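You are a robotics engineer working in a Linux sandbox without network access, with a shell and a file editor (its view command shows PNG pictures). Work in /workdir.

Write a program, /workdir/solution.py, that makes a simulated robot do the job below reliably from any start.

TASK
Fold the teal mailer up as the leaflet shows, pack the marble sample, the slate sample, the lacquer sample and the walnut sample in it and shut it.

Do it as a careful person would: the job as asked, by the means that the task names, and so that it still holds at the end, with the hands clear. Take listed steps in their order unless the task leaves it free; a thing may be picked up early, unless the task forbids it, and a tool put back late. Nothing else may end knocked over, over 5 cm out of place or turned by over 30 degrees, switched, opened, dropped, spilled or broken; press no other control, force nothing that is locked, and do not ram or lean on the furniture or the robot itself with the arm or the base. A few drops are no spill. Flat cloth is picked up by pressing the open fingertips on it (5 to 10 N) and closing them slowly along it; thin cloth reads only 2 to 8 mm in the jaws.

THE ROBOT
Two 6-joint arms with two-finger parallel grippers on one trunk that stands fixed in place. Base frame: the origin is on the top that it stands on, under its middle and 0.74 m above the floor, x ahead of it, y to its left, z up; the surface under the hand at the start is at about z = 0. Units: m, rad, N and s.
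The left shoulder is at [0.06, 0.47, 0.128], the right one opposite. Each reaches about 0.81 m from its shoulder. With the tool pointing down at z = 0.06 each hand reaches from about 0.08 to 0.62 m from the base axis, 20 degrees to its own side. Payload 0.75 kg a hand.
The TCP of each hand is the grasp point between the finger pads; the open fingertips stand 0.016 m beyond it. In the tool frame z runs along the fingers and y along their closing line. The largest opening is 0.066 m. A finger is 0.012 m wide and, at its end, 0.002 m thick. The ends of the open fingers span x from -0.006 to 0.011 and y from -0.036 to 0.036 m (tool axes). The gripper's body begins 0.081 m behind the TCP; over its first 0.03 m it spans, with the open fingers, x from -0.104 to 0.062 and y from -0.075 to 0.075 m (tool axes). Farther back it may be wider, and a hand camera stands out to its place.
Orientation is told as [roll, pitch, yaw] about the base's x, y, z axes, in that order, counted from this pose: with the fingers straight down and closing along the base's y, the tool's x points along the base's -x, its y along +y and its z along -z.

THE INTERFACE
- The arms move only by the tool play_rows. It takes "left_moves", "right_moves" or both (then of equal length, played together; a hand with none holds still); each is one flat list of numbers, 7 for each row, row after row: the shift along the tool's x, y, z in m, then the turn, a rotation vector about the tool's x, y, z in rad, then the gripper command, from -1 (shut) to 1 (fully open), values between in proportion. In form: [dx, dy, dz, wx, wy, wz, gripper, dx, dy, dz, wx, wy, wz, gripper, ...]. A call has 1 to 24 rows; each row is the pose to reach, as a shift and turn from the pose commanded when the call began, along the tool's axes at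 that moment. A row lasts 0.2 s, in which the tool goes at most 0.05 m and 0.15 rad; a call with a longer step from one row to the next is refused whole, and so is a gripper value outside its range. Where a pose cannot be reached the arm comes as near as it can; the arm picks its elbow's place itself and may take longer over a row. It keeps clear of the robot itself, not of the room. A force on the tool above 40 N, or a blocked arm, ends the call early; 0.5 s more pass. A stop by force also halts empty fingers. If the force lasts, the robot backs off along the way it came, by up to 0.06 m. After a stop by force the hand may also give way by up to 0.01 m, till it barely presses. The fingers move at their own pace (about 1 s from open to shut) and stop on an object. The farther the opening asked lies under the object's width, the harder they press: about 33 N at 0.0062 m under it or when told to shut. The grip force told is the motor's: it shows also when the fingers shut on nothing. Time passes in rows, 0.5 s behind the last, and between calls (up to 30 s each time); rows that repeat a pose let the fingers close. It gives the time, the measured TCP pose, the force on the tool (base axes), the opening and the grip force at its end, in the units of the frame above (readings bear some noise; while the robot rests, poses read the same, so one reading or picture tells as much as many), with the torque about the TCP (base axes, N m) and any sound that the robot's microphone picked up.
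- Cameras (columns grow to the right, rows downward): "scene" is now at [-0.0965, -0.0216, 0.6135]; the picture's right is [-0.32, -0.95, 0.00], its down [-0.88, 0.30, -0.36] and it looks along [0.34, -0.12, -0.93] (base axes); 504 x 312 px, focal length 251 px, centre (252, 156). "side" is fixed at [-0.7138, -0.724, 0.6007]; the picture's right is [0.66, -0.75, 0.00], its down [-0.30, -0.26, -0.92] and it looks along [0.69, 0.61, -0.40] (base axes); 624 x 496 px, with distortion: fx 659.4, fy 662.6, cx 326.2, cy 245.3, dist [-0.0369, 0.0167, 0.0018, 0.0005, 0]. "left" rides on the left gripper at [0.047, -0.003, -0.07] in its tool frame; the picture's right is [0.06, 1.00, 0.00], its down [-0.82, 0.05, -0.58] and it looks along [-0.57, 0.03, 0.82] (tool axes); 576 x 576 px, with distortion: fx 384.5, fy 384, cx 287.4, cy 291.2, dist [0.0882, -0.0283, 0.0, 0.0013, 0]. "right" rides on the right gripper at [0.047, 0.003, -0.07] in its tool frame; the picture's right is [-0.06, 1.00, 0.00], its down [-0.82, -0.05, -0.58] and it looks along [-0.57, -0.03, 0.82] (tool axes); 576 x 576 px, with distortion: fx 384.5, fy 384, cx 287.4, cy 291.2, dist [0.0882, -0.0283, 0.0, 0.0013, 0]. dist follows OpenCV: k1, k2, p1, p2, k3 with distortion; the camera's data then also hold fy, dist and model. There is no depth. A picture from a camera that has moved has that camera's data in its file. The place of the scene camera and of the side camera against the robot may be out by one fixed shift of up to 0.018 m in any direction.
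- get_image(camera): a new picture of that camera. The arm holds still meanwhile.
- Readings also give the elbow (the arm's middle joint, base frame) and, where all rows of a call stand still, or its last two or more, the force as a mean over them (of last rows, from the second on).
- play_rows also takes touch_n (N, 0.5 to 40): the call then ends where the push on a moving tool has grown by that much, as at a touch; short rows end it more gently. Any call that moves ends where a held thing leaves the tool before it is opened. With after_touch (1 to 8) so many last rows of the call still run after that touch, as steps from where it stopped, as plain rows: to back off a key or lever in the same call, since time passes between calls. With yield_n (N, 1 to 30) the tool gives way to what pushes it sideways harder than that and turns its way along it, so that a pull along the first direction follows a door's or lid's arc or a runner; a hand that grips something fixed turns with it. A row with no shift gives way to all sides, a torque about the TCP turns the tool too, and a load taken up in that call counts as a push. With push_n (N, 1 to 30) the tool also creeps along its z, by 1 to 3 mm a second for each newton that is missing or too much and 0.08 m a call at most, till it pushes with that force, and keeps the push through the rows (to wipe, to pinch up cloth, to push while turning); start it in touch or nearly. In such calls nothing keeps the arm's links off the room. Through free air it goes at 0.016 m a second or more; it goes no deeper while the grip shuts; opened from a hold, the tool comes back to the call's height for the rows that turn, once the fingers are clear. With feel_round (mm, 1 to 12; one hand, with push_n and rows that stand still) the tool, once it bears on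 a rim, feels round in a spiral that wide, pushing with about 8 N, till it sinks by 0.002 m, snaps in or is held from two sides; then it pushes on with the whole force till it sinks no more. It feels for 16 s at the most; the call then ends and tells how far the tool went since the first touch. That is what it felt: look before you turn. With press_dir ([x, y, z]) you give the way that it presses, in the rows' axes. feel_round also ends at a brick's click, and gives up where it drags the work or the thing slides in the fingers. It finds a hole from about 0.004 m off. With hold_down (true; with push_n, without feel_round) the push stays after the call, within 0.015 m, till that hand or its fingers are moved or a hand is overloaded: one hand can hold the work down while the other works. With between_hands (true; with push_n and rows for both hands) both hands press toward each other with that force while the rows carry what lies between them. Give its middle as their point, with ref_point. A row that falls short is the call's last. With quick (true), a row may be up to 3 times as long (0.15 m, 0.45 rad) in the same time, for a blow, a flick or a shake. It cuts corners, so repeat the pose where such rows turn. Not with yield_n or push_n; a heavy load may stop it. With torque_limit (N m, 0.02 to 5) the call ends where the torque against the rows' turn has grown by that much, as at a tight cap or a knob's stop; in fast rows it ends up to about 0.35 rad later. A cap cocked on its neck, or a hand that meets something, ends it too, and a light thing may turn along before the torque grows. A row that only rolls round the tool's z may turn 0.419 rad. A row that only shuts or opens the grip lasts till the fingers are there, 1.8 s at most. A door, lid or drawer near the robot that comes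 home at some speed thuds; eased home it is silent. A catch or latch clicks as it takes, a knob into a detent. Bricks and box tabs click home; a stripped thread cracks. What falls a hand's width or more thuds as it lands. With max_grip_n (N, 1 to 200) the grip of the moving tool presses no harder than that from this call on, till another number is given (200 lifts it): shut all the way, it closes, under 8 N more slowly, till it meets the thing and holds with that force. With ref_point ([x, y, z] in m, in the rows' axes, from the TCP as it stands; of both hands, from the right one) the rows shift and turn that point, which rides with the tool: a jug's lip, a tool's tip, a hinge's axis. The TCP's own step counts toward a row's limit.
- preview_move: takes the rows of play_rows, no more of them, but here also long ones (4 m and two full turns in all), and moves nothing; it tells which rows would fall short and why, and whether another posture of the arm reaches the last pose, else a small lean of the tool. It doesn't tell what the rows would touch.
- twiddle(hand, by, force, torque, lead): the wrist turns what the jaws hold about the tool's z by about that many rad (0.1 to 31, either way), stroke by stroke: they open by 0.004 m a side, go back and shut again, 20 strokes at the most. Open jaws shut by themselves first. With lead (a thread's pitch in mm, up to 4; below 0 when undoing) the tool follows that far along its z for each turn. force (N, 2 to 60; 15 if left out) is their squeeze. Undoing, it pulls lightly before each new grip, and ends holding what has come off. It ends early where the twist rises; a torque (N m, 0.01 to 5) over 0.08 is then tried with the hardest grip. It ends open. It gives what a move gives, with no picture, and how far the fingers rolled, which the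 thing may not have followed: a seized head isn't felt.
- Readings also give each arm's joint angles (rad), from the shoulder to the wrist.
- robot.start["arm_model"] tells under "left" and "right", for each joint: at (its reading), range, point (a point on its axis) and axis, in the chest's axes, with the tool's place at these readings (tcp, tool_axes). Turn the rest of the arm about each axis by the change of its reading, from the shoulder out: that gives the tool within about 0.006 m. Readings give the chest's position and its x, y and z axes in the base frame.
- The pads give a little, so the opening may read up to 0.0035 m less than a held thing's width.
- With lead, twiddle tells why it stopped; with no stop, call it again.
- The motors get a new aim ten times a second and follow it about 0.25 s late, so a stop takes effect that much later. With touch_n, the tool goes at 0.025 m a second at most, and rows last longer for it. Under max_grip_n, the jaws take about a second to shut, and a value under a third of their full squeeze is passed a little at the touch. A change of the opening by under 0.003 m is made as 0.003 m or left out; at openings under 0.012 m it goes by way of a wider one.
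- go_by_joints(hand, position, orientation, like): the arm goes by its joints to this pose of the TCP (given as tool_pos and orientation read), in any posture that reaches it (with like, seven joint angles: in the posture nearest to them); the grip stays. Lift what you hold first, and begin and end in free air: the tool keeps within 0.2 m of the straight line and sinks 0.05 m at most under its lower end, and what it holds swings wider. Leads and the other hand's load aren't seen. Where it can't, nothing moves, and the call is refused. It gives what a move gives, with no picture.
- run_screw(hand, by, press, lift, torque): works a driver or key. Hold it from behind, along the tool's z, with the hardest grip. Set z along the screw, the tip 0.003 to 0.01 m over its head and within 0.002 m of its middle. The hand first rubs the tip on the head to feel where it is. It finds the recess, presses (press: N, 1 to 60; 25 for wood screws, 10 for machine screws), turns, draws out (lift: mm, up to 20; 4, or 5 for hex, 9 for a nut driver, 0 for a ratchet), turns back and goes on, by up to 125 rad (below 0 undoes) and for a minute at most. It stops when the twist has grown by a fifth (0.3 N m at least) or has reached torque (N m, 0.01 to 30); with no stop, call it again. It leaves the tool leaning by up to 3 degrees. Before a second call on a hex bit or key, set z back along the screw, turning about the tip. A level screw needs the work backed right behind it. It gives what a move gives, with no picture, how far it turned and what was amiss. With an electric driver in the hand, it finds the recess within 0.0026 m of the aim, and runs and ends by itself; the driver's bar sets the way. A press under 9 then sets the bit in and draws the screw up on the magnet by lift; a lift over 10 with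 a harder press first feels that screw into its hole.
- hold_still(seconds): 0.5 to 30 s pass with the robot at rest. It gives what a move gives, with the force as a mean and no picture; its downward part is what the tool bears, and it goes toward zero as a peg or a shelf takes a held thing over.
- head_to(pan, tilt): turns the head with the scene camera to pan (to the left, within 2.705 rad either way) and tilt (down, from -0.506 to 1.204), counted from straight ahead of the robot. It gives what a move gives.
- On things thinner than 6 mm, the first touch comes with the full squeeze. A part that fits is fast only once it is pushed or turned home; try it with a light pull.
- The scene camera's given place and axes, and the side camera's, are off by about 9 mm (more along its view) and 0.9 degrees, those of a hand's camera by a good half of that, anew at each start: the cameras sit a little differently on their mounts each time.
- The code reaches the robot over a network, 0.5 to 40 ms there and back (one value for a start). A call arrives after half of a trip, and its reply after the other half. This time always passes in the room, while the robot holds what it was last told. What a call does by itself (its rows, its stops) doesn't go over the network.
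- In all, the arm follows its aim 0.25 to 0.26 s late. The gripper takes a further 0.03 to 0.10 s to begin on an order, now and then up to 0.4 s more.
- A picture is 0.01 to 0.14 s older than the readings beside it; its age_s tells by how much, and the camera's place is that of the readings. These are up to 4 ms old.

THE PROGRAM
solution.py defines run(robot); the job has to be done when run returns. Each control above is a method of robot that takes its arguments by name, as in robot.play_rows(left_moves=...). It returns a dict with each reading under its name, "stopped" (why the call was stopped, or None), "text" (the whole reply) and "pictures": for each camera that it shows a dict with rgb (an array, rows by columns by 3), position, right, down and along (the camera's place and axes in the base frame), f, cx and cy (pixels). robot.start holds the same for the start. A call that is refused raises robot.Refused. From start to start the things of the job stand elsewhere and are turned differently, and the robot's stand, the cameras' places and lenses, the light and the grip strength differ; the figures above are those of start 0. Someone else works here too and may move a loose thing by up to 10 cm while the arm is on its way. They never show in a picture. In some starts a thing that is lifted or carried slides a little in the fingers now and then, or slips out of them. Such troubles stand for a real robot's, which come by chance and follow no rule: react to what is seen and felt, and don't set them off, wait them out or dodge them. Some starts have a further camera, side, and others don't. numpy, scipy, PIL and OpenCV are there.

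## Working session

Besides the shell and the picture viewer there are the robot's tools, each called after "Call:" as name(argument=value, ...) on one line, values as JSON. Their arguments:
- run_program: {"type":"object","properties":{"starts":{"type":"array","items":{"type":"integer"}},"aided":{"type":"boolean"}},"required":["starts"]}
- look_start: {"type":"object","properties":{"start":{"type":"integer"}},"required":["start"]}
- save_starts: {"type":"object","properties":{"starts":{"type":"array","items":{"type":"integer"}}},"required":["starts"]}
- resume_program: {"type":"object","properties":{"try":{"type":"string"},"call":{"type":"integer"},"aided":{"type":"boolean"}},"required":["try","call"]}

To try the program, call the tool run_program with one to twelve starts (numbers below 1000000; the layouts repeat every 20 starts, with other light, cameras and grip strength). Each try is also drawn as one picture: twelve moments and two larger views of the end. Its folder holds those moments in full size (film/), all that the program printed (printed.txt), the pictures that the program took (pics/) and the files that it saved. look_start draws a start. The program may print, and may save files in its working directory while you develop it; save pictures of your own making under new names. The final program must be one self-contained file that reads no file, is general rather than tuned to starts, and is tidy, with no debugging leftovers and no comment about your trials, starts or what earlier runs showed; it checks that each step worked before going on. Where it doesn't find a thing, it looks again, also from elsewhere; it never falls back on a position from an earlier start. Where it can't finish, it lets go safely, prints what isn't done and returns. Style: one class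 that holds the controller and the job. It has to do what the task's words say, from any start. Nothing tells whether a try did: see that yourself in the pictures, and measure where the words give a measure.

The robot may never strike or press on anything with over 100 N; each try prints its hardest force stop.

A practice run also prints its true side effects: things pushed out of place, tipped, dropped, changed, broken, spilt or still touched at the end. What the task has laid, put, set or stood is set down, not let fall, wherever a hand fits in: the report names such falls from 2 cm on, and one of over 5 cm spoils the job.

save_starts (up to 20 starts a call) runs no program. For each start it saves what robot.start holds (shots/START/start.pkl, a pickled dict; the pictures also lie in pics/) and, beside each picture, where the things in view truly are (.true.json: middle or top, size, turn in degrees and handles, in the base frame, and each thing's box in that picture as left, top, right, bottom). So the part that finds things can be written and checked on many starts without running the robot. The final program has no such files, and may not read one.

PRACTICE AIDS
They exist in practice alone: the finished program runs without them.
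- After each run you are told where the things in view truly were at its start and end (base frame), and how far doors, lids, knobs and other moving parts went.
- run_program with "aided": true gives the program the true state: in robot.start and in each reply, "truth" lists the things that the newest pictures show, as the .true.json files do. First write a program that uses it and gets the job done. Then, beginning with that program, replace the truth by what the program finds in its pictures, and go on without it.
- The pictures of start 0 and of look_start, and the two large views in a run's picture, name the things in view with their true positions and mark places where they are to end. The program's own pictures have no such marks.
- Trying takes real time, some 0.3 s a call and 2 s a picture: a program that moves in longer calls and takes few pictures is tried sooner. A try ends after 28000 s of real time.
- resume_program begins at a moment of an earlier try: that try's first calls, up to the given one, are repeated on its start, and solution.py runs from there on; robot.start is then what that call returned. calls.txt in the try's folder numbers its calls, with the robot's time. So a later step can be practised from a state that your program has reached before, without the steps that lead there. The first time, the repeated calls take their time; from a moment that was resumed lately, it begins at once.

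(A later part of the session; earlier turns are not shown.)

```bash
cd /workdir; cat dev/core1.py
```

```text
import re
from types import SimpleNamespace
import cv2
import numpy as np
from scipy.spatial.transform import Rotation
A = np.array
rad, deg = np.radians, np.degrees
HANDS = ('left', 'right')
JOINTS = [0, 1, 3, 4, 5, 6]
FRICTION = A([.0045, .026, .008, 0., 0., .002])
STIFFNESS = A([95., 265., 200., 25., 45., 10.])
TIP = A([.005, 0., .016])
JAW = .066
X, Y, Z = np.eye(3)

def unit(v): return np.asarray(v, float) / np.linalg.norm(v)
def pose(rotation=np.eye(3), position=(0, 0, 0)):
    T = np.eye(4); T[:3, :3] = rotation; T[:3, 3] = position
    return T
def shift(v): return pose(position=v)
def spin(v): return cv2.Rodrigues(np.asarray(v, float))[0]
def turn(axis, angle, point=(0, 0, 0)):
    R = spin(np.asarray(axis, float) * angle)
    return pose(R, point - R @ point)
def rotvec(R): return Rotation.from_matrix(R[:3, :3]).as_rotvec()
def inv(T): return pose(T[:3, :3].T, -T[:3, :3].T @ T[:3, 3])
def at(T, p): return np.asarray(p, float) @ T[:3, :3].T + T[:3, 3]
def gap(a, b): return np.r_[b[:3, 3] - a[:3, 3], rotvec(b[:3, :3] @ a[:3, :3].T)]
def blend(a, b, t):
    d = gap(a, b) * t
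    return pose(spin(d[3:]) @ a[:3, :3], a[:3, 3] + d[:3])
def tool(point, along, closing, spot=TIP):
    z = unit(along); y = unit(closing - z * (z @ closing))
    R = np.c_[np.cross(y, z), y, z]
    return pose(R, point - R @ spot)
def lean(tilt, heading):
    t, h = rad(tilt), rad(heading)
    return A([np.sin(t) * np.cos(h), np.sin(t) * np.sin(h), -np.cos(t)])
def hand(point, tilt, heading, roll=0, finger=0.):
    along = lean(tilt, heading)
    return tool(point, along, spin(along * rad(roll)) @ lean(tilt + 90, heading), TIP + Y * finger)
def mm(*v): return A(v, float) / 1000
def place(x, y, yaw): return pose(spin(Z * rad(yaw)), (x, y, 0))
def ramp(t, knots):
    knots = A(knots, float)
    return [np.interp(t, knots[:, 0], column) for column in knots.T[1:]]

class Core:
    def __init__(s, robot):
        s.robot, s.last, s.arm = robot, robot.start, {}
        chest = A(robot.start['chest position'])
        for h in HANDS:
            m = (robot.start.get('arm_model') or s.models)[h]
            axis = A(m['axis'])[JOINTS]
            s.arm[h] = SimpleNamespace(zero=A(m['at'])[JOINTS], range=A(m['range'])[JOINTS], point=A(m['point'])[JOINTS] + chest,
                axis=axis / np.linalg.norm(axis, axis=1)[:, None], home=pose(Rotation.from_matrix(A(m['tool_axes']).T).as_matrix(), m['tcp'] + chest),
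                offset=np.zeros(6), mount=np.eye(4), slack=np.zeros(6), trim=np.zeros(6), lags=[], load=np.zeros(3), opening=s.last[h + '_grip_width'])
            s.resync(h)
    def fk(s, h, q):
        a = s.arm[h]; T = np.eye(4); P = np.empty((6, 3)); W = np.empty((6, 3))
        for i in range(6):
            P[i], W[i] = at(T, a.point[i]), T[:3, :3] @ a.axis[i]
            T = T @ turn(a.axis[i], q[i] - a.zero[i], a.point[i])
        T = T @ a.home
        return T, np.r_[np.cross(W, T[:3, 3] - P).T, W.T]
    def ik(s, h, goal, q):
        w = A([1, 1, 1, .2, .2, .2]); lo, hi = s.arm[h].range.T
        for _ in range(40):
            T, J = s.fk(h, q); e = gap(T, goal) * w; J = J * w[:, None]
            if e @ e < 1e-9: break
            d = J.T @ np.linalg.solve(J @ J.T + 5e-5 * np.eye(6), e)
            q = np.clip(q + d * min(1, .4 / max(abs(d).max(), 1e-9)), lo, hi)
        return q, np.sqrt(e @ e)
    def read(s, h):
        return pose(Rotation.from_euler('xyz', s.last[h + '_orientation']).as_matrix() @ np.diag([-1., 1, -1]), s.last[h + '_tool_pos'])
    def joints(s, h): return s.ik(h, s.read(h), A(s.last[h + '_joint angles'])[JOINTS])[0]
    def where(s, h): return s.fk(h, s.joints(h) + s.arm[h].offset)[0]
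    def resync(s, h):
        a = s.arm[h]; a.aim = s.read(h); a.q = s.joints(h); a.goal = s.where(h); a.slack = np.zeros(6); a.trim = np.zeros(6); a.load = np.zeros(3)
    def line(s, h, goal, opening=None, start=None, step=.035, load=None):
        a = s.arm[h]; start = a.goal if start is None else start; d = gap(start, goal)
        n = max(1, int(np.ceil(max(np.linalg.norm(d[:3]) / step, np.linalg.norm(d[3:]) / min(.11, step * 8)))))
        return [(blend(start, goal, k / n), opening, load) for k in range(1, n + 1)]
    def aims(s, h, path):
        a = s.arm[h]; out = []
        for T, opening, load in path:
            q, miss = s.ik(h, T, a.q + a.offset)
            s.miss = max(getattr(s, 'miss', 0), miss)
            a.load = a.load if load is None else A(load, float)
            a.opening = a.opening if opening is None else opening
            J = s.fk(h, q)[1]; strain = J[:3].T @ a.load / STIFFNESS
            q = q - a.offset
            a.trim *= np.exp(-abs(q - a.q) / .03)
            a.slack = np.clip(a.slack + (q - a.q) / .004, -1, 1); a.q, a.goal = q, T
            a.drag = FRICTION * a.slack
            a.drag[1] *= max(.15, np.hypot(*(at(T, -.2 * Z) - a.point[1])[:2]) - .05)
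            weight = A([w * (np.exp(-((q - p) ** 2) @ [1, 6, 3, 3, 2, .3] / .8) + .02) for p, w, _ in a.lags]).reshape(-1, 6)
            bias = (weight * A([r for _, _, r in a.lags]).reshape(-1, 6)).sum(0) / (weight.sum(0) + .3)
            a.lead = a.drag + bias + a.trim + strain
            out.append((s.fk(h, q + a.lead)[0], a.opening))
        return out
    def play(s, **paths):
        n = max(map(len, paths.values()))
        return s.send({h: s.aims(h, p + p[-1:] * (n - len(p))) for h, p in paths.items()})
    def send(s, aims):
        rows = {h: [] for h in aims}; before = {h: s.arm[h].aim for h in aims}
        for k in range(len(next(iter(aims.values())))):
            d = A([gap(before[h], p[k][0]) for h, p in aims.items()])
            m = 1 + int(max(np.linalg.norm(d[:, :3], axis=1).max() / .048, np.linalg.norm(d[:, 3:], axis=1).max() / .145))
            for h, p in aims.items():
                rows[h] += [(blend(before[h], p[k][0], j / m), p[k][1]) for j in range(1, m + 1)]; before[h] = p[k][0]
        for i in range(0, len(rows[h]), 24):
            moves = {}
            for h in rows:
                back = inv(s.arm[h].aim); moves[h + '_moves'] = flat = []
                for T, opening in rows[h][i:i + 24]:
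                    D = back @ T; flat += [*D[:3, 3].tolist(), *rotvec(D).tolist(), float(np.clip(2 * opening / JAW - 1, -1, 1))]
                s.arm[h].aim = T
            s.last = s.robot.play_rows(**moves, **getattr(s, "options", {})); s.called()
            notes = [l for l in s.last['text'].split('\n') if 'short' in l or 'stopped' in l or l.split(':')[0] not in s.last and not l.startswith(('stops so far', 'head'))]
            if s.miss > .002: print('   ik miss', round(s.miss, 3)); s.miss = 0
            if notes: print('   TEXT', ' | '.join(notes)[:500])
            if 'left the tool' in s.last['text']:
                done = i + int(re.search(r'in row (\d+)', s.last['text'])[1]) - 1; n = len(rows[h]) - done
                rest = {h: rows[h][done:] if h in rows else [(a.aim, a.opening)] * n for h, a in s.arm.items()}
                for h in HANDS: s.arm[h].aim = s.read(h)
                return s.send(rest)
            if s.last['stopped'] or 'short' in s.last['text']:
                for h in (HANDS if s.last['stopped'] else rows): s.resync(h)
                return False
        return True
    def called(s): pass
    def learn(s, h, before):
        a = s.arm[h]; q = s.joints(h); lag = a.q + a.lead - q - a.drag
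        moved = (abs(q - before) > .004) & ((q - before) * a.slack > 0) | (FRICTION == 0)
        if abs(lag).max() < .06: a.lags = a.lags[-60:] + [(q, moved * 1., lag)]
    def settle(s, h, tolerance=.0012, tries=3):
        a = s.arm[h]
        for k in range(tries):
            if np.linalg.norm(gap(s.where(h), a.goal)[:3]) < tolerance: return
            e = a.q - s.joints(h); back = (e * a.slack < 0) & (abs(e) > .002) & (FRICTION > 0)
            a.slack = np.where(back, np.sign(e), a.slack)
            a.trim = np.where(back, 0, a.trim + np.where((e * a.slack > 0) | (FRICTION == 0), .8 * e, 0))
            s.play(**{h: [(a.goal, None, None)]})
    def insist(s, h, tolerance=.0012, tries=3):
        a = s.arm[h]
        for _ in range(tries):
            if np.linalg.norm(gap(s.where(h), a.goal)[:3]) < tolerance: return
            a.trim += .9 * (a.q - s.joints(h))
            s.play(**{h: [(a.goal, None, None)]})
    def go(s, h, goal, opening=None, step=.035, exact=False, load=None, hold=0):
        p = s.line(h, goal, opening, step=step, load=load); before = s.joints(h)
        ok = s.play(**{h: p + p[-1:] * hold})
        if ok and exact is not None and not s.arm[h].load.any(): s.learn(h, before)
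        if ok and exact: s.settle(h)
        return ok
    def posture(s, h, goal):
        shoulder = s.arm[h].point[0]; wrist = at(goal, -.2 * Z) - shoulder
        waist = np.arctan2(wrist[1], wrist[0]) * s.arm[h].axis[0][2]
        found = [s.ik(h, goal, A([waist, .2, 1.9, 0, 1., roll])) for roll in (0, -2, 2)]
        return min(found, key=lambda f: f[1] * 1e3 + abs(f[0][3]) + (f[0][4] < 0))[0]
    def swing(s, h, goal, opening=None):
        a = s.arm[h]; start, end = a.q + a.offset, s.posture(h, goal)
        n = 1 + int(max(abs(end - start) * [12, 12, 10, 7, 7, 6]))
        return s.play(**{h: [(s.fk(h, start + (end - start) * k / n)[0], opening, (0, 0, 0)) for k in range(1, n + 1)]})
    def wait(s, seconds):
        while seconds > 0:
            s.last = s.robot.hold_still(seconds=min(seconds, 30)); seconds -= 30; s.called()
```

```bash
cd /workdir; cat dev/model1.py dev/aid1.py; cat dev/job2.py
```

```text
CARD = .003
SIDE = {'left': 1, 'right': -1}

def panels():
    both = lambda half: half + [(u, -v) for u, v in half[::-1]]
    table = {
        'base': (None, (0, 0), Y, both([(61.5, 98.3), (-61.3, 98.3)])),
        'front wall': ('base', (-61.3, 0), Y, both([(-61.3, 95), (-124, 95), (-124, 11), (-117, 8), (-113, 2)])),
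        'back wall': ('base', (61.5, 0), -Y, both([(124.6, 95), (61.5, 95)])),
        'lid': ('back wall', (124.6, 0), -Y, both([(244.1, 87), (124.6, 87)])),
        'tuck flap': ('lid', (244.1, 0), -Y, both([(302, 65), (299.5, 74), (293, 80.5), (284, 83), (244.1, 83)]))}
    ear = [(122, 95), (120.5, 129), (107, 152), (64.5, 152), (64.5, 95)]
    for side, k in SIDE.items():
        for name, parent, v, outline in (
                ('front ear', 'front wall', 95, [(-u, v) for u, v in ear[::-1]]),
                ('back ear', 'back wall', 95, ear),
                ('lid wing', 'lid', 87, [(238, 87), (220, 141), (177, 141), (160, 131), (147, 120), (136, 108), (128, 95), (127, 87)]),
                ('outer wall', 'base', 98.3, [(62, 98.3), (62, 161.3), (-62, 161.3), (-62, 98.3)]),
                ('wall top', side + ' outer wall', 161.3, [(60, 161.3), (60, 168.1), (-60, 168.1), (-60, 161.3)]),
                ('inner wall', side + ' wall top', 168.1, [(59, 168.1), (56, 226), (-56, 226), (-59, 168.1)])):
            table[side + ' ' + name] = (parent, (0, k * v), k * X, [(u, k * v) for u, v in outline[::k]])
    return {name: SimpleNamespace(parent=parent, hinge=A([u, v, 1.5]) / 1000, axis=axis, outline=A(outline) / 1000)
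            for name, (parent, (u, v), axis, outline) in table.items()}

PANELS = panels()

def unfold(place, angles):
    frames = {'base': place}
    for name, p in PANELS.items():
        if p.parent: frames[name] = frames[p.parent] @ turn(p.axis, rad(angles.get(name, 0.)), p.hinge)
    return frames

def sides(outline, count=20):
    hull = cv2.convexHull(np.float32(outline))[:, 0].astype(float); edge = np.roll(hull, -1, 0) - hull
    normal = edge[:, ::-1] * (1, -1) / np.linalg.norm(edge, axis=1)[:, None]
    return np.resize(np.c_[normal, -(normal * hull).sum(1)], (count, 3))

BORDERS = A([sides(p.outline) for p in PANELS.values()])

def balls(opening):
    fingers = [(4, k * (opening * 500 + y), z, r) for k in (1, -1) for y, z, r in ((1, 10, 7), (4, -6, 12), (8, -25, 18), (12, -48, 25))]
    rail = [(0, y, -80, 23) for y in range(-60, 61, 20)]
    return A(fingers + rail + [(44, 0, -72, 22), (-100, 0, -118, 42), (-62, 0, -120, 35)] + [(0, 0, z, 44) for z in (-120, -155, -190)]) / 1000

def to_segment(points, a, b):
    t = np.clip((points - a) @ (b - a) / ((b - a) @ (b - a)), 0, 1)
    return np.linalg.norm(points - a - t[:, None] * (b - a), axis=1)
import builtins, pickle, os
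np.set_printoptions(precision=4,suppress=True,linewidth=200)
_log=open('log.txt','w'); _rec=open('rec.pkl','wb')
def print(*a): builtins.print(*a,file=_log,flush=True)
CAL={0:{'left':[5.79,-1.42,2.98,-26.11,4.34,28.68],'right':[4.56,2.76,-5.64,-19.31,18.48,-22.24]}}
class Aid(Core):
    def __init__(s,robot,resume=None):
        s.n=0; s.T={t['name']:t for t in robot.start.get('truth',[])}
        if resume:
            d=pickle.load(open('/workdir/runs/%s/state_%s.pkl'%resume,'rb')); s.__dict__.update(d); s.robot=robot
        else:
            Core.__init__(s,robot)
            for h in HANDS: s.arm[h].offset=A(CAL[0][h])/1000; s.resync(h)
    def called(s):
        s.n+=1
        for l in s.last['text'].split('\n'):
            if re.search('sound|click|heard|thud',l) and l is not getattr(s,'heard',0) and (l,s.last['time_s'])!=getattr(s,'heard',0): print('   SOUND',s.last['time_s'],l[:150]); s.heard=(l,s.last['time_s'])
        for h in HANDS:
            a=s.arm[h]; pickle.dump((s.n,h,s.joints(h),a.q,a.slack,a.load,getattr(a,'lead',0),s.last[h+'_wrist_force'],s.last[h+'_moment']),_rec); _rec.flush()
    def mark(s,name):
        s.wait(0.5)
        d={k:v for k,v in s.__dict__.items() if k!='robot'}; d['last']={k:v for k,v in s.last.items() if k!='pictures'}
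        pickle.dump(d,open('state_%s.pkl'%name,'wb')); print('MARK',name,'call',s.n,'t',s.last['time_s'])
    def show(s,h,tag=''):
        T=s.where(h); e=gap(s.arm[h].goal,T)
        print(tag,h[0],'tip',at(inv(s.B),at(T,TIP))*1000//.1/10,'err',(e[:3]*1000).round(1),deg(e[3:]).round(1),'F',s.last[h+'_wrist_force'],'w',s.last[h+'_grip_width'],'q',s.arm[h].q.round(2))
    def tr(s,tag='',cams=('scene',)):
        T={}
        for c in cams:
            r=s.robot.get_image(camera=c); s.called()
            for t in r['truth']: T[t['name']]=t
        s.T.update(T); s.ang={n[12:]:t['now'] for n,t in s.T.items() if 'now' in t and 'mailer' in n}
        m=s.T['teal mailer']
        if 'teal mailer' in T:
            s.B=pose(spin(Z*rad(m['yaw']+90)),[*m['centre'][:2],0])
            F=unfold(np.eye(4),s.ang); P=[((0,0),m['centre'])]
            for n,p in PANELS.items():
                t=T.get('teal mailer '+n)
                if t and n not in('base',) and 'ear' not in n and 'wing' not in n and (p.parent=='base' or 'teal mailer '+p.parent in T and abs(s.ang.get(p.parent,0))<1): P.append((at(F[n],p.hinge)[:2],t['pivot']))
            a=A([complex(*p[0]) for p in P]); b=A([complex(*p[1][:2]) for p in P])
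            r=((b-b.mean())*np.conj(a-a.mean())).sum()+.001*np.exp(1j*rad(m['yaw']+90)); r/=abs(r); o=b.mean()-r*a.mean()
            s.B=pose(spin(Z*np.angle(r)),[o.real,o.imag,0])
        print('TR',tag,'t',s.last['time_s'],m['centre'] if 'teal mailer' in T else '?',round(deg(rotvec(s.B)[2]),1),'tilt',m.get('tilt'),{''.join(w[:2] if w in('wall','wing') else w[0] for w in n[12:].split()):t['now'] for n,t in T.items() if 'now' in t and 'mailer' in n and abs(t['now'])>0.5})
    def head(s,pan,tilt):
        s.last=s.robot.head_to(pan=pan,tilt=tilt); s.called()
    def press(s,h,goal,force):
        """down onto a surface at goal, then bear on it"""
        s.go(h,shift(Z*.012)@goal,exact=True)
        s.go(h,shift(-Z*.001)@goal,step=.005,load=[0,0,-6]); s.show(h,'touch')
        z=s.where(h)[2,3]-goal[2,3]
        s.go(h,shift(Z*z)@goal,load=[0,0,-force],hold=1); s.show(h,'press')
        return z
CREASE = 2.4
WIDE = .06
def touching(point, normal, tilt, heading, roll, opening=0.):
    T = hand(point, tilt, heading, roll); n = -T[:3, :3].T @ normal
    return T @ shift(-A([.006 * np.tanh(3 * n[0]), (opening / 2 + .002) * np.tanh(3 * n[1]), 0]))
class Job(Aid):
    def look(s, tag='', cams=('scene',)): s.tr(tag, cams)
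    def body(s, h, q, opening):
        a = s.arm[h]; T = s.fk(h, q)[0]; parts = balls(opening)
        elbow = at(turn(a.axis[0], q[0] - a.zero[0], a.point[0]) @ turn(a.axis[1], q[1] - a.zero[1], a.point[1]), a.point[2])
        return np.r_[at(T, parts[:, :3]), np.linspace(at(T, -.2 * Z), elbow, 8)], np.r_[parts[:, 3], [.04] * 8]
    def surroundings(s, h):
        frames = A([inv(F) for F in unfold(s.B, s.ang).values()]); o = HANDS[h == 'left']
        others, sizes = s.body(o, s.arm[o].q + s.arm[o].offset, s.arm[o].opening); foot = s.arm[h].point[0]
        def room(q, opening):
            P, r = s.body(h, q, opening); x, y, z = P.T
            local = P @ frames[:, :3, :3].transpose(0, 2, 1) + frames[:, None, :3, 3]
            outside = (local[:, :, :2] @ BORDERS[:, :, :2].transpose(0, 2, 1) + BORDERS[:, None, :, 2]).max(2).clip(0)
            own = np.hypot(x - foot[0], y - foot[1]); own[-6:] = 1
            distances = [np.hypot(outside, local[:, :, 2] - CARD / 2).min(0), z - .06 * (abs(y - .2) > .32), to_segment(P, 0 * Z, A([-.1, 0, .6])) - .05,
                         np.maximum(.39 + .35 * z - x, np.maximum(z - .27, abs(y - .13) - .33)), np.maximum(own - .07, z - .16),
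                         (np.linalg.norm(P[:, None] - others, axis=2) - sizes).min(1) - .01]
            return min((np.min(distances, 0) - r).min(), (2.75 - q[2]) * .2, (q[4] - .1) * .2, np.hypot(*(P[-8] - foot)[:2]) - .12)
        return room
    def travel(s, h, goal, opening=0., retreat=.04 * Z, approach=.04 * Z):
        a = s.arm[h]; s.go(h, shift(retreat) @ a.goal, load=(0, 0, 0), exact=None)
        start, end = a.q + a.offset, s.posture(h, shift(approach) @ goal); room = s.surroundings(h); width = max(opening, a.opening)
        pace = A([12, 12, 10, 7, 7, 6]); lo, hi = a.range.T; ends = [min(room(q, width), .03) for q in (start, end)]
        def route(vias):
            knots = [start, *np.clip(vias, lo + .1, hi - .1), end]
            return np.concatenate([np.linspace(p, q, 2 + int(max(abs(q - p) * pace)))[1:] for p, q in zip(knots, knots[1:])])
        def cost(vias):
            path = route(vias); k = np.arange(1, len(path) + 1) * .008
            wanted = np.minimum(np.minimum(ends[0] + k, ends[1] + k[::-1] - .008), .03)
            return (np.maximum(wanted - [room(q, width) for q in path], 0) ** 2).sum() * 1e4 + .01 * len(path)
        best = np.linspace(start, end, 4)[1:3]; least = cost(best); chance = np.random.default_rng(0)
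        for trial in range(250):
            if least < .01 * len(route(best)) + .15: break
            vias = best + chance.normal(size=(chance.integers(1, 3), 6)) * (.25, .25, .25, .4, .3, .6) * chance.random()
            if (value := cost(vias)) < least: best, least = vias, value
        print('route', h, 'cost %.2f trials %d rows %d ends' % (least, trial, len(route(best))), A(ends).round(3))
        return s.play(**{h: [(s.fk(h, q)[0], opening, (0, 0, 0)) for q in route(best)]})
    def bear(s, h, goal, force):
        s.go(h, shift(Z * .012) @ goal, exact=True)
        s.go(h, shift(-Z * .001) @ goal, step=.005, load=(0, 0, -6))
        z = s.where(h)[2, 3] - goal[2, 3]
        s.lean_on(h, force)
        return z
    def lean_on(s, h, force):
        a = s.arm[h]; a.q = s.joints(h); a.goal = s.where(h); a.trim = np.zeros(6); load = min(force, 6)
        a.slack = -np.tanh(s.fk(h, a.q + a.offset)[1][2] / .02)
        while True:
            s.play(**{h: [(a.goal, None, (0, 0, -load))]}); felt = np.linalg.norm(s.last[h + '_wrist_force'])
            if load >= force or felt > 29: break
            load = min(force, load + 6, load + (33 - felt) / 1.3)
        s.show(h, 'lean %.0f' % load)
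    def hold(s, h, u, v, tilt, heading, force=15, roll=-90, opening=WIDE, travel=True, **way):
        goal = s.B @ touching(mm(u, v, 3), Z, tilt, heading, roll, opening)
        if travel: s.travel(h, goal, opening, **way)
        s.bear(h, goal, force)
    def slide(s, target, hands=HANDS, force=8, tries=3):
        before = {h: s.arm[h].load.copy() for h in hands}
        for _ in range(tries):
            if len(hands) == 1: target = pose(s.B[:3, :3], target[:3, 3])
            d = gap(s.B, target)
            if np.linalg.norm(d[:2]) < .009 and abs(d[5]) < .06: break
            end = blend(s.B, target, 1.2); paths = {}
            n = 2 + int(max(np.linalg.norm(d[:3]) / .012, abs(d[5]) / .05))
            for h in hands:
                G = inv(s.B) @ shift(gap(s.arm[h].goal, s.where(h))[:3] * (1, 1, 0)) @ s.arm[h].goal
                way = at(end @ G, TIP) - at(s.B @ G, TIP); way /= max(np.linalg.norm(way), .01)
                paths[h] = [(blend(s.B, end, k / n) @ G, None, force * (.6 * way - Z)) for k in range(1, n + 1)] + [(end @ G, None, -force * Z)]
            s.play(**paths); s.look('slid')
            for h in hands: s.show(h, 'slid')
        for h in hands: s.lean_on(h, -before[h][2])
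    def pry(s, h, name, edge, tilt, heading, roll, push, top, travel=True):
        p = PANELS[name]; inward = np.cross(p.axis, Z); radius = (p.hinge - edge) @ inward + .003 * ('inner' in name); R = s.B[:3, :3]
        P = lambda point: s.B @ hand(point, tilt, heading, roll, -(JAW / 2 + .001) * np.cos(rad(roll)))
        start = P(edge - inward * .012)
        if travel: s.travel(h, start, JAW)
        z = s.bear(h, start, 5)
        s.go(h, P(edge + Z * z), step=.005, load=R @ (push * inward - 5 * Z)); s.show(h, 'slid')
        rows = []
        for t in rad(np.arange(0, top + 1, 2.)):
            out, up = -inward * np.cos(t) + Z * np.sin(t), inward * np.sin(t) + Z * np.cos(t)
            rows.append((P(edge + Z * z + (inward + out) * radius), None, R @ (-push * out + .2 * push * up * min(1, 3 * t))))
        s.play(**{h: rows}); s.show(h, 'pried'); s.look('pried', ('scene', h))
        s.go(h, shift(R @ (-inward * .025)) @ s.arm[h].goal, load=(0, 0, 0), exact=None)
        return z
    def ear_grip(s, B, wall, ear, slant, finger=0.):
        F = unfold(B, {'back wall': wall, 'right back ear': ear})['right back ear']
        return F @ tool(mm(104, -113, 1.5), A([-np.sin(rad(slant)), np.cos(rad(slant)), 0]), Z, TIP + Y * finger)
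    def raise_back_wall(s):
        s.go('left', s.arm['left'].goal, load=(0, 0, -15))
        s.pry('right', 'right back ear', mm(92, -152, 0), 49, 112, 0, 5, 52); s.look('off', ('scene', 'right'))
        if s.ang['right back ear'] < 10: return
        w = JAW; P = lambda v: s.B @ hand(mm(104, v, 4), 47, 112, 0, -w / 2 - .001)
        s.go('right', P(-170), w, exact=True); s.go('right', P(-122), step=.008)
        s.go('right', s.ear_grip(s.B, 0, 52, 15, -w / 2 - .002), step=.008)
        s.play(right=[(s.ear_grip(s.B, 0, 52, 15, -k * (w / 2 + .002)), w * k, None) for k in (.85, .7, .55, .4, .25, .1, 0, 0, 0)]); s.show('right', 'grip')
        s.mark('gripped')
        s.turn_by_ear()
    def swing_wall(s, first, last, rest, way, end=None, force=None):
        left, right = [], []; start = s.B; end = start if end is None else end; holder = inv(start) @ s.arm['left'].goal
        drag = gap(start, end)[:3]; drag /= max(np.linalg.norm(drag), .02)
        n = 3 + int(max(abs(last - first) / 5, np.linalg.norm(gap(start, end)[:3]) / .01))
        for k in np.linspace(0, 1, n):
            t = first + (last - first) * k; B = blend(start, end, k); F = unfold(B, {'back wall': t})['back wall']
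            left.append((B @ holder, None, force and force * (.6 * drag * (k < 1) - Z)))
            push = CREASE * .19 * rad(np.clip(t - rest, 0, .43 * t + 6)) / .052 * np.interp(t, [125, 150], [1, 1.3])
            right.append((s.ear_grip(B, t, *ramp(t, way)), None, push * (F[:3, 2] - .5 * F[:3, 0]) + 2 * drag * (k < 1)))
        s.play(right=right, **({'left': left} if force else {})); s.B = end; s.show('right', 'swung %d' % last)
    def turn_by_ear(s):
        s.swing_wall(0, 90, 0, [(0, 52, 15), (15, 46, 20), (30, 34, 26), (45, 16, 33), (60, 0, 37), (75, -12, 40), (90, -20, 42)]); s.look('90', ('scene', 'right'))
        way = [(50, 3, 35), (90, -20, 42), (141, -26, 46), (158, -41, 42)]
        s.swing_wall(90, 52, 50, way)
        s.swing_wall(52, 52, 50, way, place(.205, .205, 0), 7); s.look('carried')
        s.hold('left', -108, -50, 44, 0, 12, 180, 0); s.look('held'); s.mark('held')
        s.overfold()
    def overfold(s):
        way = [(50, 3, 35), (90, -20, 42), (141, -26, 46), (158, -41, 42)]
        s.swing_wall(52, 156, 50, way); s.look('157', ('scene', 'right'))
        s.wait(9); s.show('right'); s.show('left'); s.look('dwelt', ('scene', 'right'))
        s.swing_wall(156, 92, 95, [(90, -15, 40), (157, -41, 42)]); s.look('back')
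        s.play(right=[(s.ear_grip(s.B, 90, e, 38), None, (0, 0, 0)) for e in range(-10, 60, 8)]); s.wait(4); s.show('right'); s.look('ear')
        s.play(right=[(s.ear_grip(s.B, 90, e, 38), None, (0, 0, 0)) for e in (46, 38, 30)])
        s.go('right', s.arm['right'].goal, .03, hold=2); s.look('open', ('scene', 'right'))
        s.go('right', s.arm['right'].goal @ shift(-Z * .05)); s.go('right', shift(-Y * .05) @ s.arm['right'].goal, 0); s.look('released', ('scene', 'right'))
    def pusher(s, name, spot, knots, angle):
        F = unfold(np.eye(4), {**s.ang, name: angle})[name]
        local = at(F, mm(*spot, 0)); local[2] = max(local[2], .006)
        return s.B @ touching(local, -F[:3, 2], *ramp(angle, knots))
    def crease(s, h, name, spot, knots, start, target, top):
        p = PANELS[name]; radius = abs((p.hinge - mm(*spot, 0)) @ np.cross(p.axis, Z)); length = np.ptp(p.outline @ p.axis[:2])
        for attempt in range(3):
            rest = s.ang[name]
            def row(t, bend):
                normal = unfold(s.B, {**s.ang, name: t})[name][:3, 2]
                return s.pusher(name, spot, knots, t), None, normal * CREASE * length * rad(np.clip(bend, 0, .42 * t + 5)) / radius
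            s.play(**{h: [row(t, t - rest) for t in np.linspace(start, top, 2 + int((top - start) / 6))]})
            s.insist(h); s.wait(5); s.insist(h); s.wait(4); s.show(h, 'dwelt'); s.look('at %.0f' % top, ('scene', h))
            start = .63 * top - 12
            s.play(**{h: [row(t, t - start - 8) for t in np.linspace(top, start, 9)]}); s.look('rest ' + name, ('scene', h))
            if s.ang[name] > target - 3 or s.ang[name] < target - 25 or s.arm[HANDS[h == 'left']].load[2] == 0: return
            top += (target - s.ang[name]) / .63
    def front_wall(s):
        s.slide(place(.25, .21, 0), ['left'])
        s.hold('right', 5, -112, 42, 85, 22, 0, 0, approach=mm(0, -40, 40)); s.look('held')
        s.pry('left', 'front wall', mm(-124, -72, 0), 54, -6, 180, 9, 50); s.look('front off', ('scene', 'left'))
        if s.ang['front wall'] < 5: return
        knots = [(0, 45, -6, 180), (100, 45, -6, 180), (146, 32, -6, 180), (160, 28, -6, 180)]; spot = (-113, -72)
        s.go('left', shift(s.B[:3, :3] @ mm(-22, 0, 0)) @ s.pusher('front wall', spot, knots, 5), 0, exact=True)
        s.crease('left', 'front wall', spot, knots, 5, 85, 145)
        s.go('left', shift(s.B[:3, :3] @ mm(-30, 0, 50)) @ s.arm['left'].goal)
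    def grip_front(s, h='left'):
        k = SIDE[h]; goal = s.B @ hand(mm(-61.3, 50 if k > 0 else -42, 33), 12 if k > 0 else 28, -90 * k, 90 * k)
        s.travel(h, goal, .05, approach=.06 * Z); s.go(h, goal, exact=True); s.go(h, goal, 0, hold=4); s.show(h, 'gripped')
        if k > 0: s.lean_on(h, 15); s.look('front gripped')
    SWEEPS = {'right back ear': [(19, 79.5, -145, 34, 76, 144), (65, 79.5, -138, 34, 56, 150), (148, 79.5, -138, 31, 50, 115)],
              'right front ear': [(-16, -79.5, -145, 30, 49, -128), (65, -79.5, -135, 30, 63, -106), (140, -79.5, -135, 35, 98, -85)],
              'left back ear': [(-16, 79.5, 145, 53, -92, -23), (65, 79.5, 138, 47, -90, -1), (148, 79.5, 138, 48, -75, -4)],
              'left front ear': [(-16, -79.5, 145, 20, -72, 102), (65, -79.5, 135, 21, -90, 91), (140, -79.5, 135, 38, -92, 90)]}
    def pushing(s, name, angle, bend=0., behind=0.):
        p = PANELS[name]; u, v, *way = ramp(angle, s.SWEEPS[name]); F = unfold(np.eye(4), {**s.ang, name: angle})[name]
        radius = abs((p.hinge - mm(u, v, 0)) @ np.cross(p.axis, Z)); length = np.ptp(p.outline @ p.axis[:2])
        force = CREASE * length * rad(np.clip(bend, 0, max(0, .42 * angle + 5))) / radius
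        return s.B @ touching(at(F, mm(u, v, -behind)), -F[:3, 2], *way), None, s.B[:3, :3] @ F[:3, 2] * force
    def sweep(s, h, name, top, dwell=9):
        rest = s.ang[name]; goal = s.pushing(name, rest, behind=12)[0]
        s.travel(h, goal, 0, approach=-.06 * goal[:3, 2], retreat=0 * Z); s.go(h, goal @ shift(-Z * .03), exact=True); s.go(h, goal, step=.012); s.show(h, 'behind')
        s.play(**{h: [s.pushing(name, rest, behind=6)] + [s.pushing(name, t, t - rest) for t in np.linspace(rest, top, 2 + int((top - rest) / 6))]})
        s.insist(h)
        if dwell: s.wait(dwell / 2); s.insist(h); s.wait(dwell / 2)
        s.show(h, 'dwelt'); s.look('at %.0f' % top, ('scene', h))
        back = min(top, .63 * top + 20)
        s.play(**{h: [s.pushing(name, t, t - back + 20) for t in np.linspace(top, back, 6)]})
        s.go(h, s.arm[h].goal @ shift(-Z * .075), step=.008, load=(0, 0, 0), exact=None); s.look('rest ' + name, ('scene', h))
    def fold_ear(s, h, end, top=None):
        s.sweep(h, '%s %s ear' % (h, end), top or (150 if end == 'back' else 143))
    def roller(s, h, outer, top, inner, reach, tilt, forward, opening, inward, down, roll=0):
        k = SIDE[h]; way = lambda t: A([0, k * np.cos(rad(t)), np.sin(rad(t))]); hinge = mm(-10 - 10 * (tilt - 2) / 53, k * 98.3, 1.5)
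        total = outer + top + inner; normal = way(total + 90)
        point = hinge + .063 * way(outer) + .0068 * way(outer + top) + reach / 1000 * way(total) - .0015 * normal
        point -= normal * (58 - reach) / 1000 * np.tan(rad(max(0, 110 - tilt - total)))
        along = lean(tilt, -90 * k) * np.cos(rad(forward)) + X * np.sin(rad(forward))
        closing = spin(along * rad(roll * k)) @ lean(tilt + 90, -90 * k); opening /= 1000
        if outer == 90: opening = min(opening, ((hinge - point)[1] * k + .002) / abs(closing[1])) if tilt < 54 else opening
        return s.B @ tool(point, along, -k * closing, TIP - k * Y * opening / 2), opening, s.B[:3, :3] @ A([0, -k * inward, -down])
    RAISE = A([(0, 0, 36, 46, 44, 0, 0, 0, 0), (0, 6, 42, 46, 45, 0, 0, 1, 0), (20, 11, 50, 44, 45, 0, 0, 1.5, 0), (50, 12, 52, 42, 45, 0, 0, 2, 1), (70, 12, 52, 42, 45, 0, 0, 2, 1)])
    CORNER = A([(22, 0, 26, 4, 48, 0, 10, 0, 0), (45, 2, 26, 4, 52, 0, 22, 1, 0), (70, 4, 28, 4, 55, 0, 24, 2, 0), (90, 10, 30, 4, 55, 0, 24, 5, 2), (90, 45, 35, 4, 55, 0, 24, 9, 9), (90, 70, 35, 4, 55, 0, 24, 7, 16),
              (90, 90, 35, 7, 55, 0, 23, 5, 20)])
    PINCH = A([(90, 90, 35, 7, 55, 0, 23, 5, 20), (90, 89, 37, 12, 40, 9, 66, 5, 5), (90, 88, 42, 20, 16, 20, 66, 4, 3), (90, 88, 50, 42, 4, 26, 66, 3, 1), (90, 90, 68, 35, 0, 26, 66, 1, 0)])
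    def stroke(s, h, way, watch=True):
        for a, b in zip(way, way[1:]):
            ok = s.play(**{h: [s.roller(h, *(a + (b - a) * t)) for t in np.linspace(0, 1, 7)[1:]]})
            if watch: s.show(h, str(b[:4])); s.look('', ('scene', h))
    def side_wall(s, h):
        k = SIDE[h]; R = s.B[:3, :3]
        under = s.B @ hand(mm(-20, k * 212, 8), 45, -90 * k, 90 + 90 * k)
        s.travel(h, shift(R @ mm(0, k * 25, 0)) @ under, 0, R @ mm(-20, k * 10, 0)); s.go(h, shift(R @ mm(0, k * 25, 0)) @ under, exact=True); s.go(h, under, step=.008)
        s.stroke(h, s.RAISE, False); s.wait(3); s.look('raised')
        s.go(h, s.roller(h, 15, 0, 26, 42, 45, 0, 0, 0, 0)[0], step=.02, load=(0, 0, 0)); s.look('released')
        first, opening, _ = s.roller(h, *s.CORNER[0]); s.go(h, shift(R @ mm(0, k * 10, 0)) @ first, opening); s.go(h, first, exact=True); s.mark('half')
        s.stroke(h, s.CORNER); s.wait(8); s.look('dwelt', ('scene', h)); s.mark('corner')
        s.pinch(h)
    def pinch(s, h):
        s.stroke(h, s.PINCH); k = SIDE[h]; G = s.roller(h, 90, 90, 90, 32, 0, 26, 66, 0, 0)[0]
        rock = lambda t: turn(s.B[:3, 0], -k * rad(t), at(G, TIP)) @ G
        for attempt in range(3):
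            s.play(**{h: [(shift(Z * t / 5000) @ rock(t), 0, Z * t / 5) for t in (0, 0, 2, 4, 6, 8, 10, 12, 14, 14)]}); s.show(h, 'pinched'); s.look('pinched', ('scene', h))
            if s.last[h + '_grip_width'] < .013: break
            s.go(h, s.arm[h].goal, s.last[h + '_grip_width'] + .006, load=(0, 0, 0), hold=1); s.go(h, G); s.look('eased', ('scene', h))
        s.play(**{h: [(rock(t), 0, (0, 0, 0)) for t in (10, 6, 2, 2)]}); s.show(h, 'level'); s.look('level', ('scene', h))
        s.go(h, G, .04, hold=2); s.go(h, G @ shift(-Z * .06)); s.look('let go', ('scene', h)); s.mark('rolled')
        s.latch(h)
    def latch(s, h):
        k = SIDE[h]; goal = s.B @ hand(mm(-10, k * 95, 66), 18, -90 * k, -90 if k < 0 else 90)
        s.go(h, shift(Z * .03) @ goal, 0); s.bear(h, goal, 15); s.look('latched', ('scene', h))
        s.go(h, shift(Z * .03) @ goal, load=(0, 0, 0))
    def grip_side(s):
        goal = s.B @ hand(mm(-5, -95, 36), 12, 90, 180)
        s.travel('right', goal, .04, approach=.06 * Z); s.go('right', goal, exact=True); s.go('right', goal, 0, hold=4); s.show('right', 'gripped')
    def carry(s, h, target):
        G = inv(s.B) @ s.where(h); s.go(h, target @ G, step=.015, load=(0, 0, -1), exact=True); s.look('carried'); s.lean_on(h, 18)
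    def nudge(s, h):
        k = SIDE[h]; name = h + ' lid wing'; R = s.B[:3, :3]
        def behind(wall):
            F = unfold(np.eye(4), {**s.ang, 'back wall': wall})[name]
            return s.B @ touching(at(F, mm(185, k * 120, -3)), -F[:3, 2], 62, -k * 78, 180)
        first = s.ang['back wall'] - 7; away = R @ mm(0, k * 40, 0)
        s.travel(h, shift(away) @ behind(first), 0, approach=away / 2); s.go(h, behind(first), exact=None)
        s.go(h, behind(94), step=.015, hold=3); s.look('nudged')
        s.go(h, behind(78), step=.008); s.go(h, shift(away) @ behind(78)); s.look('let be')
```

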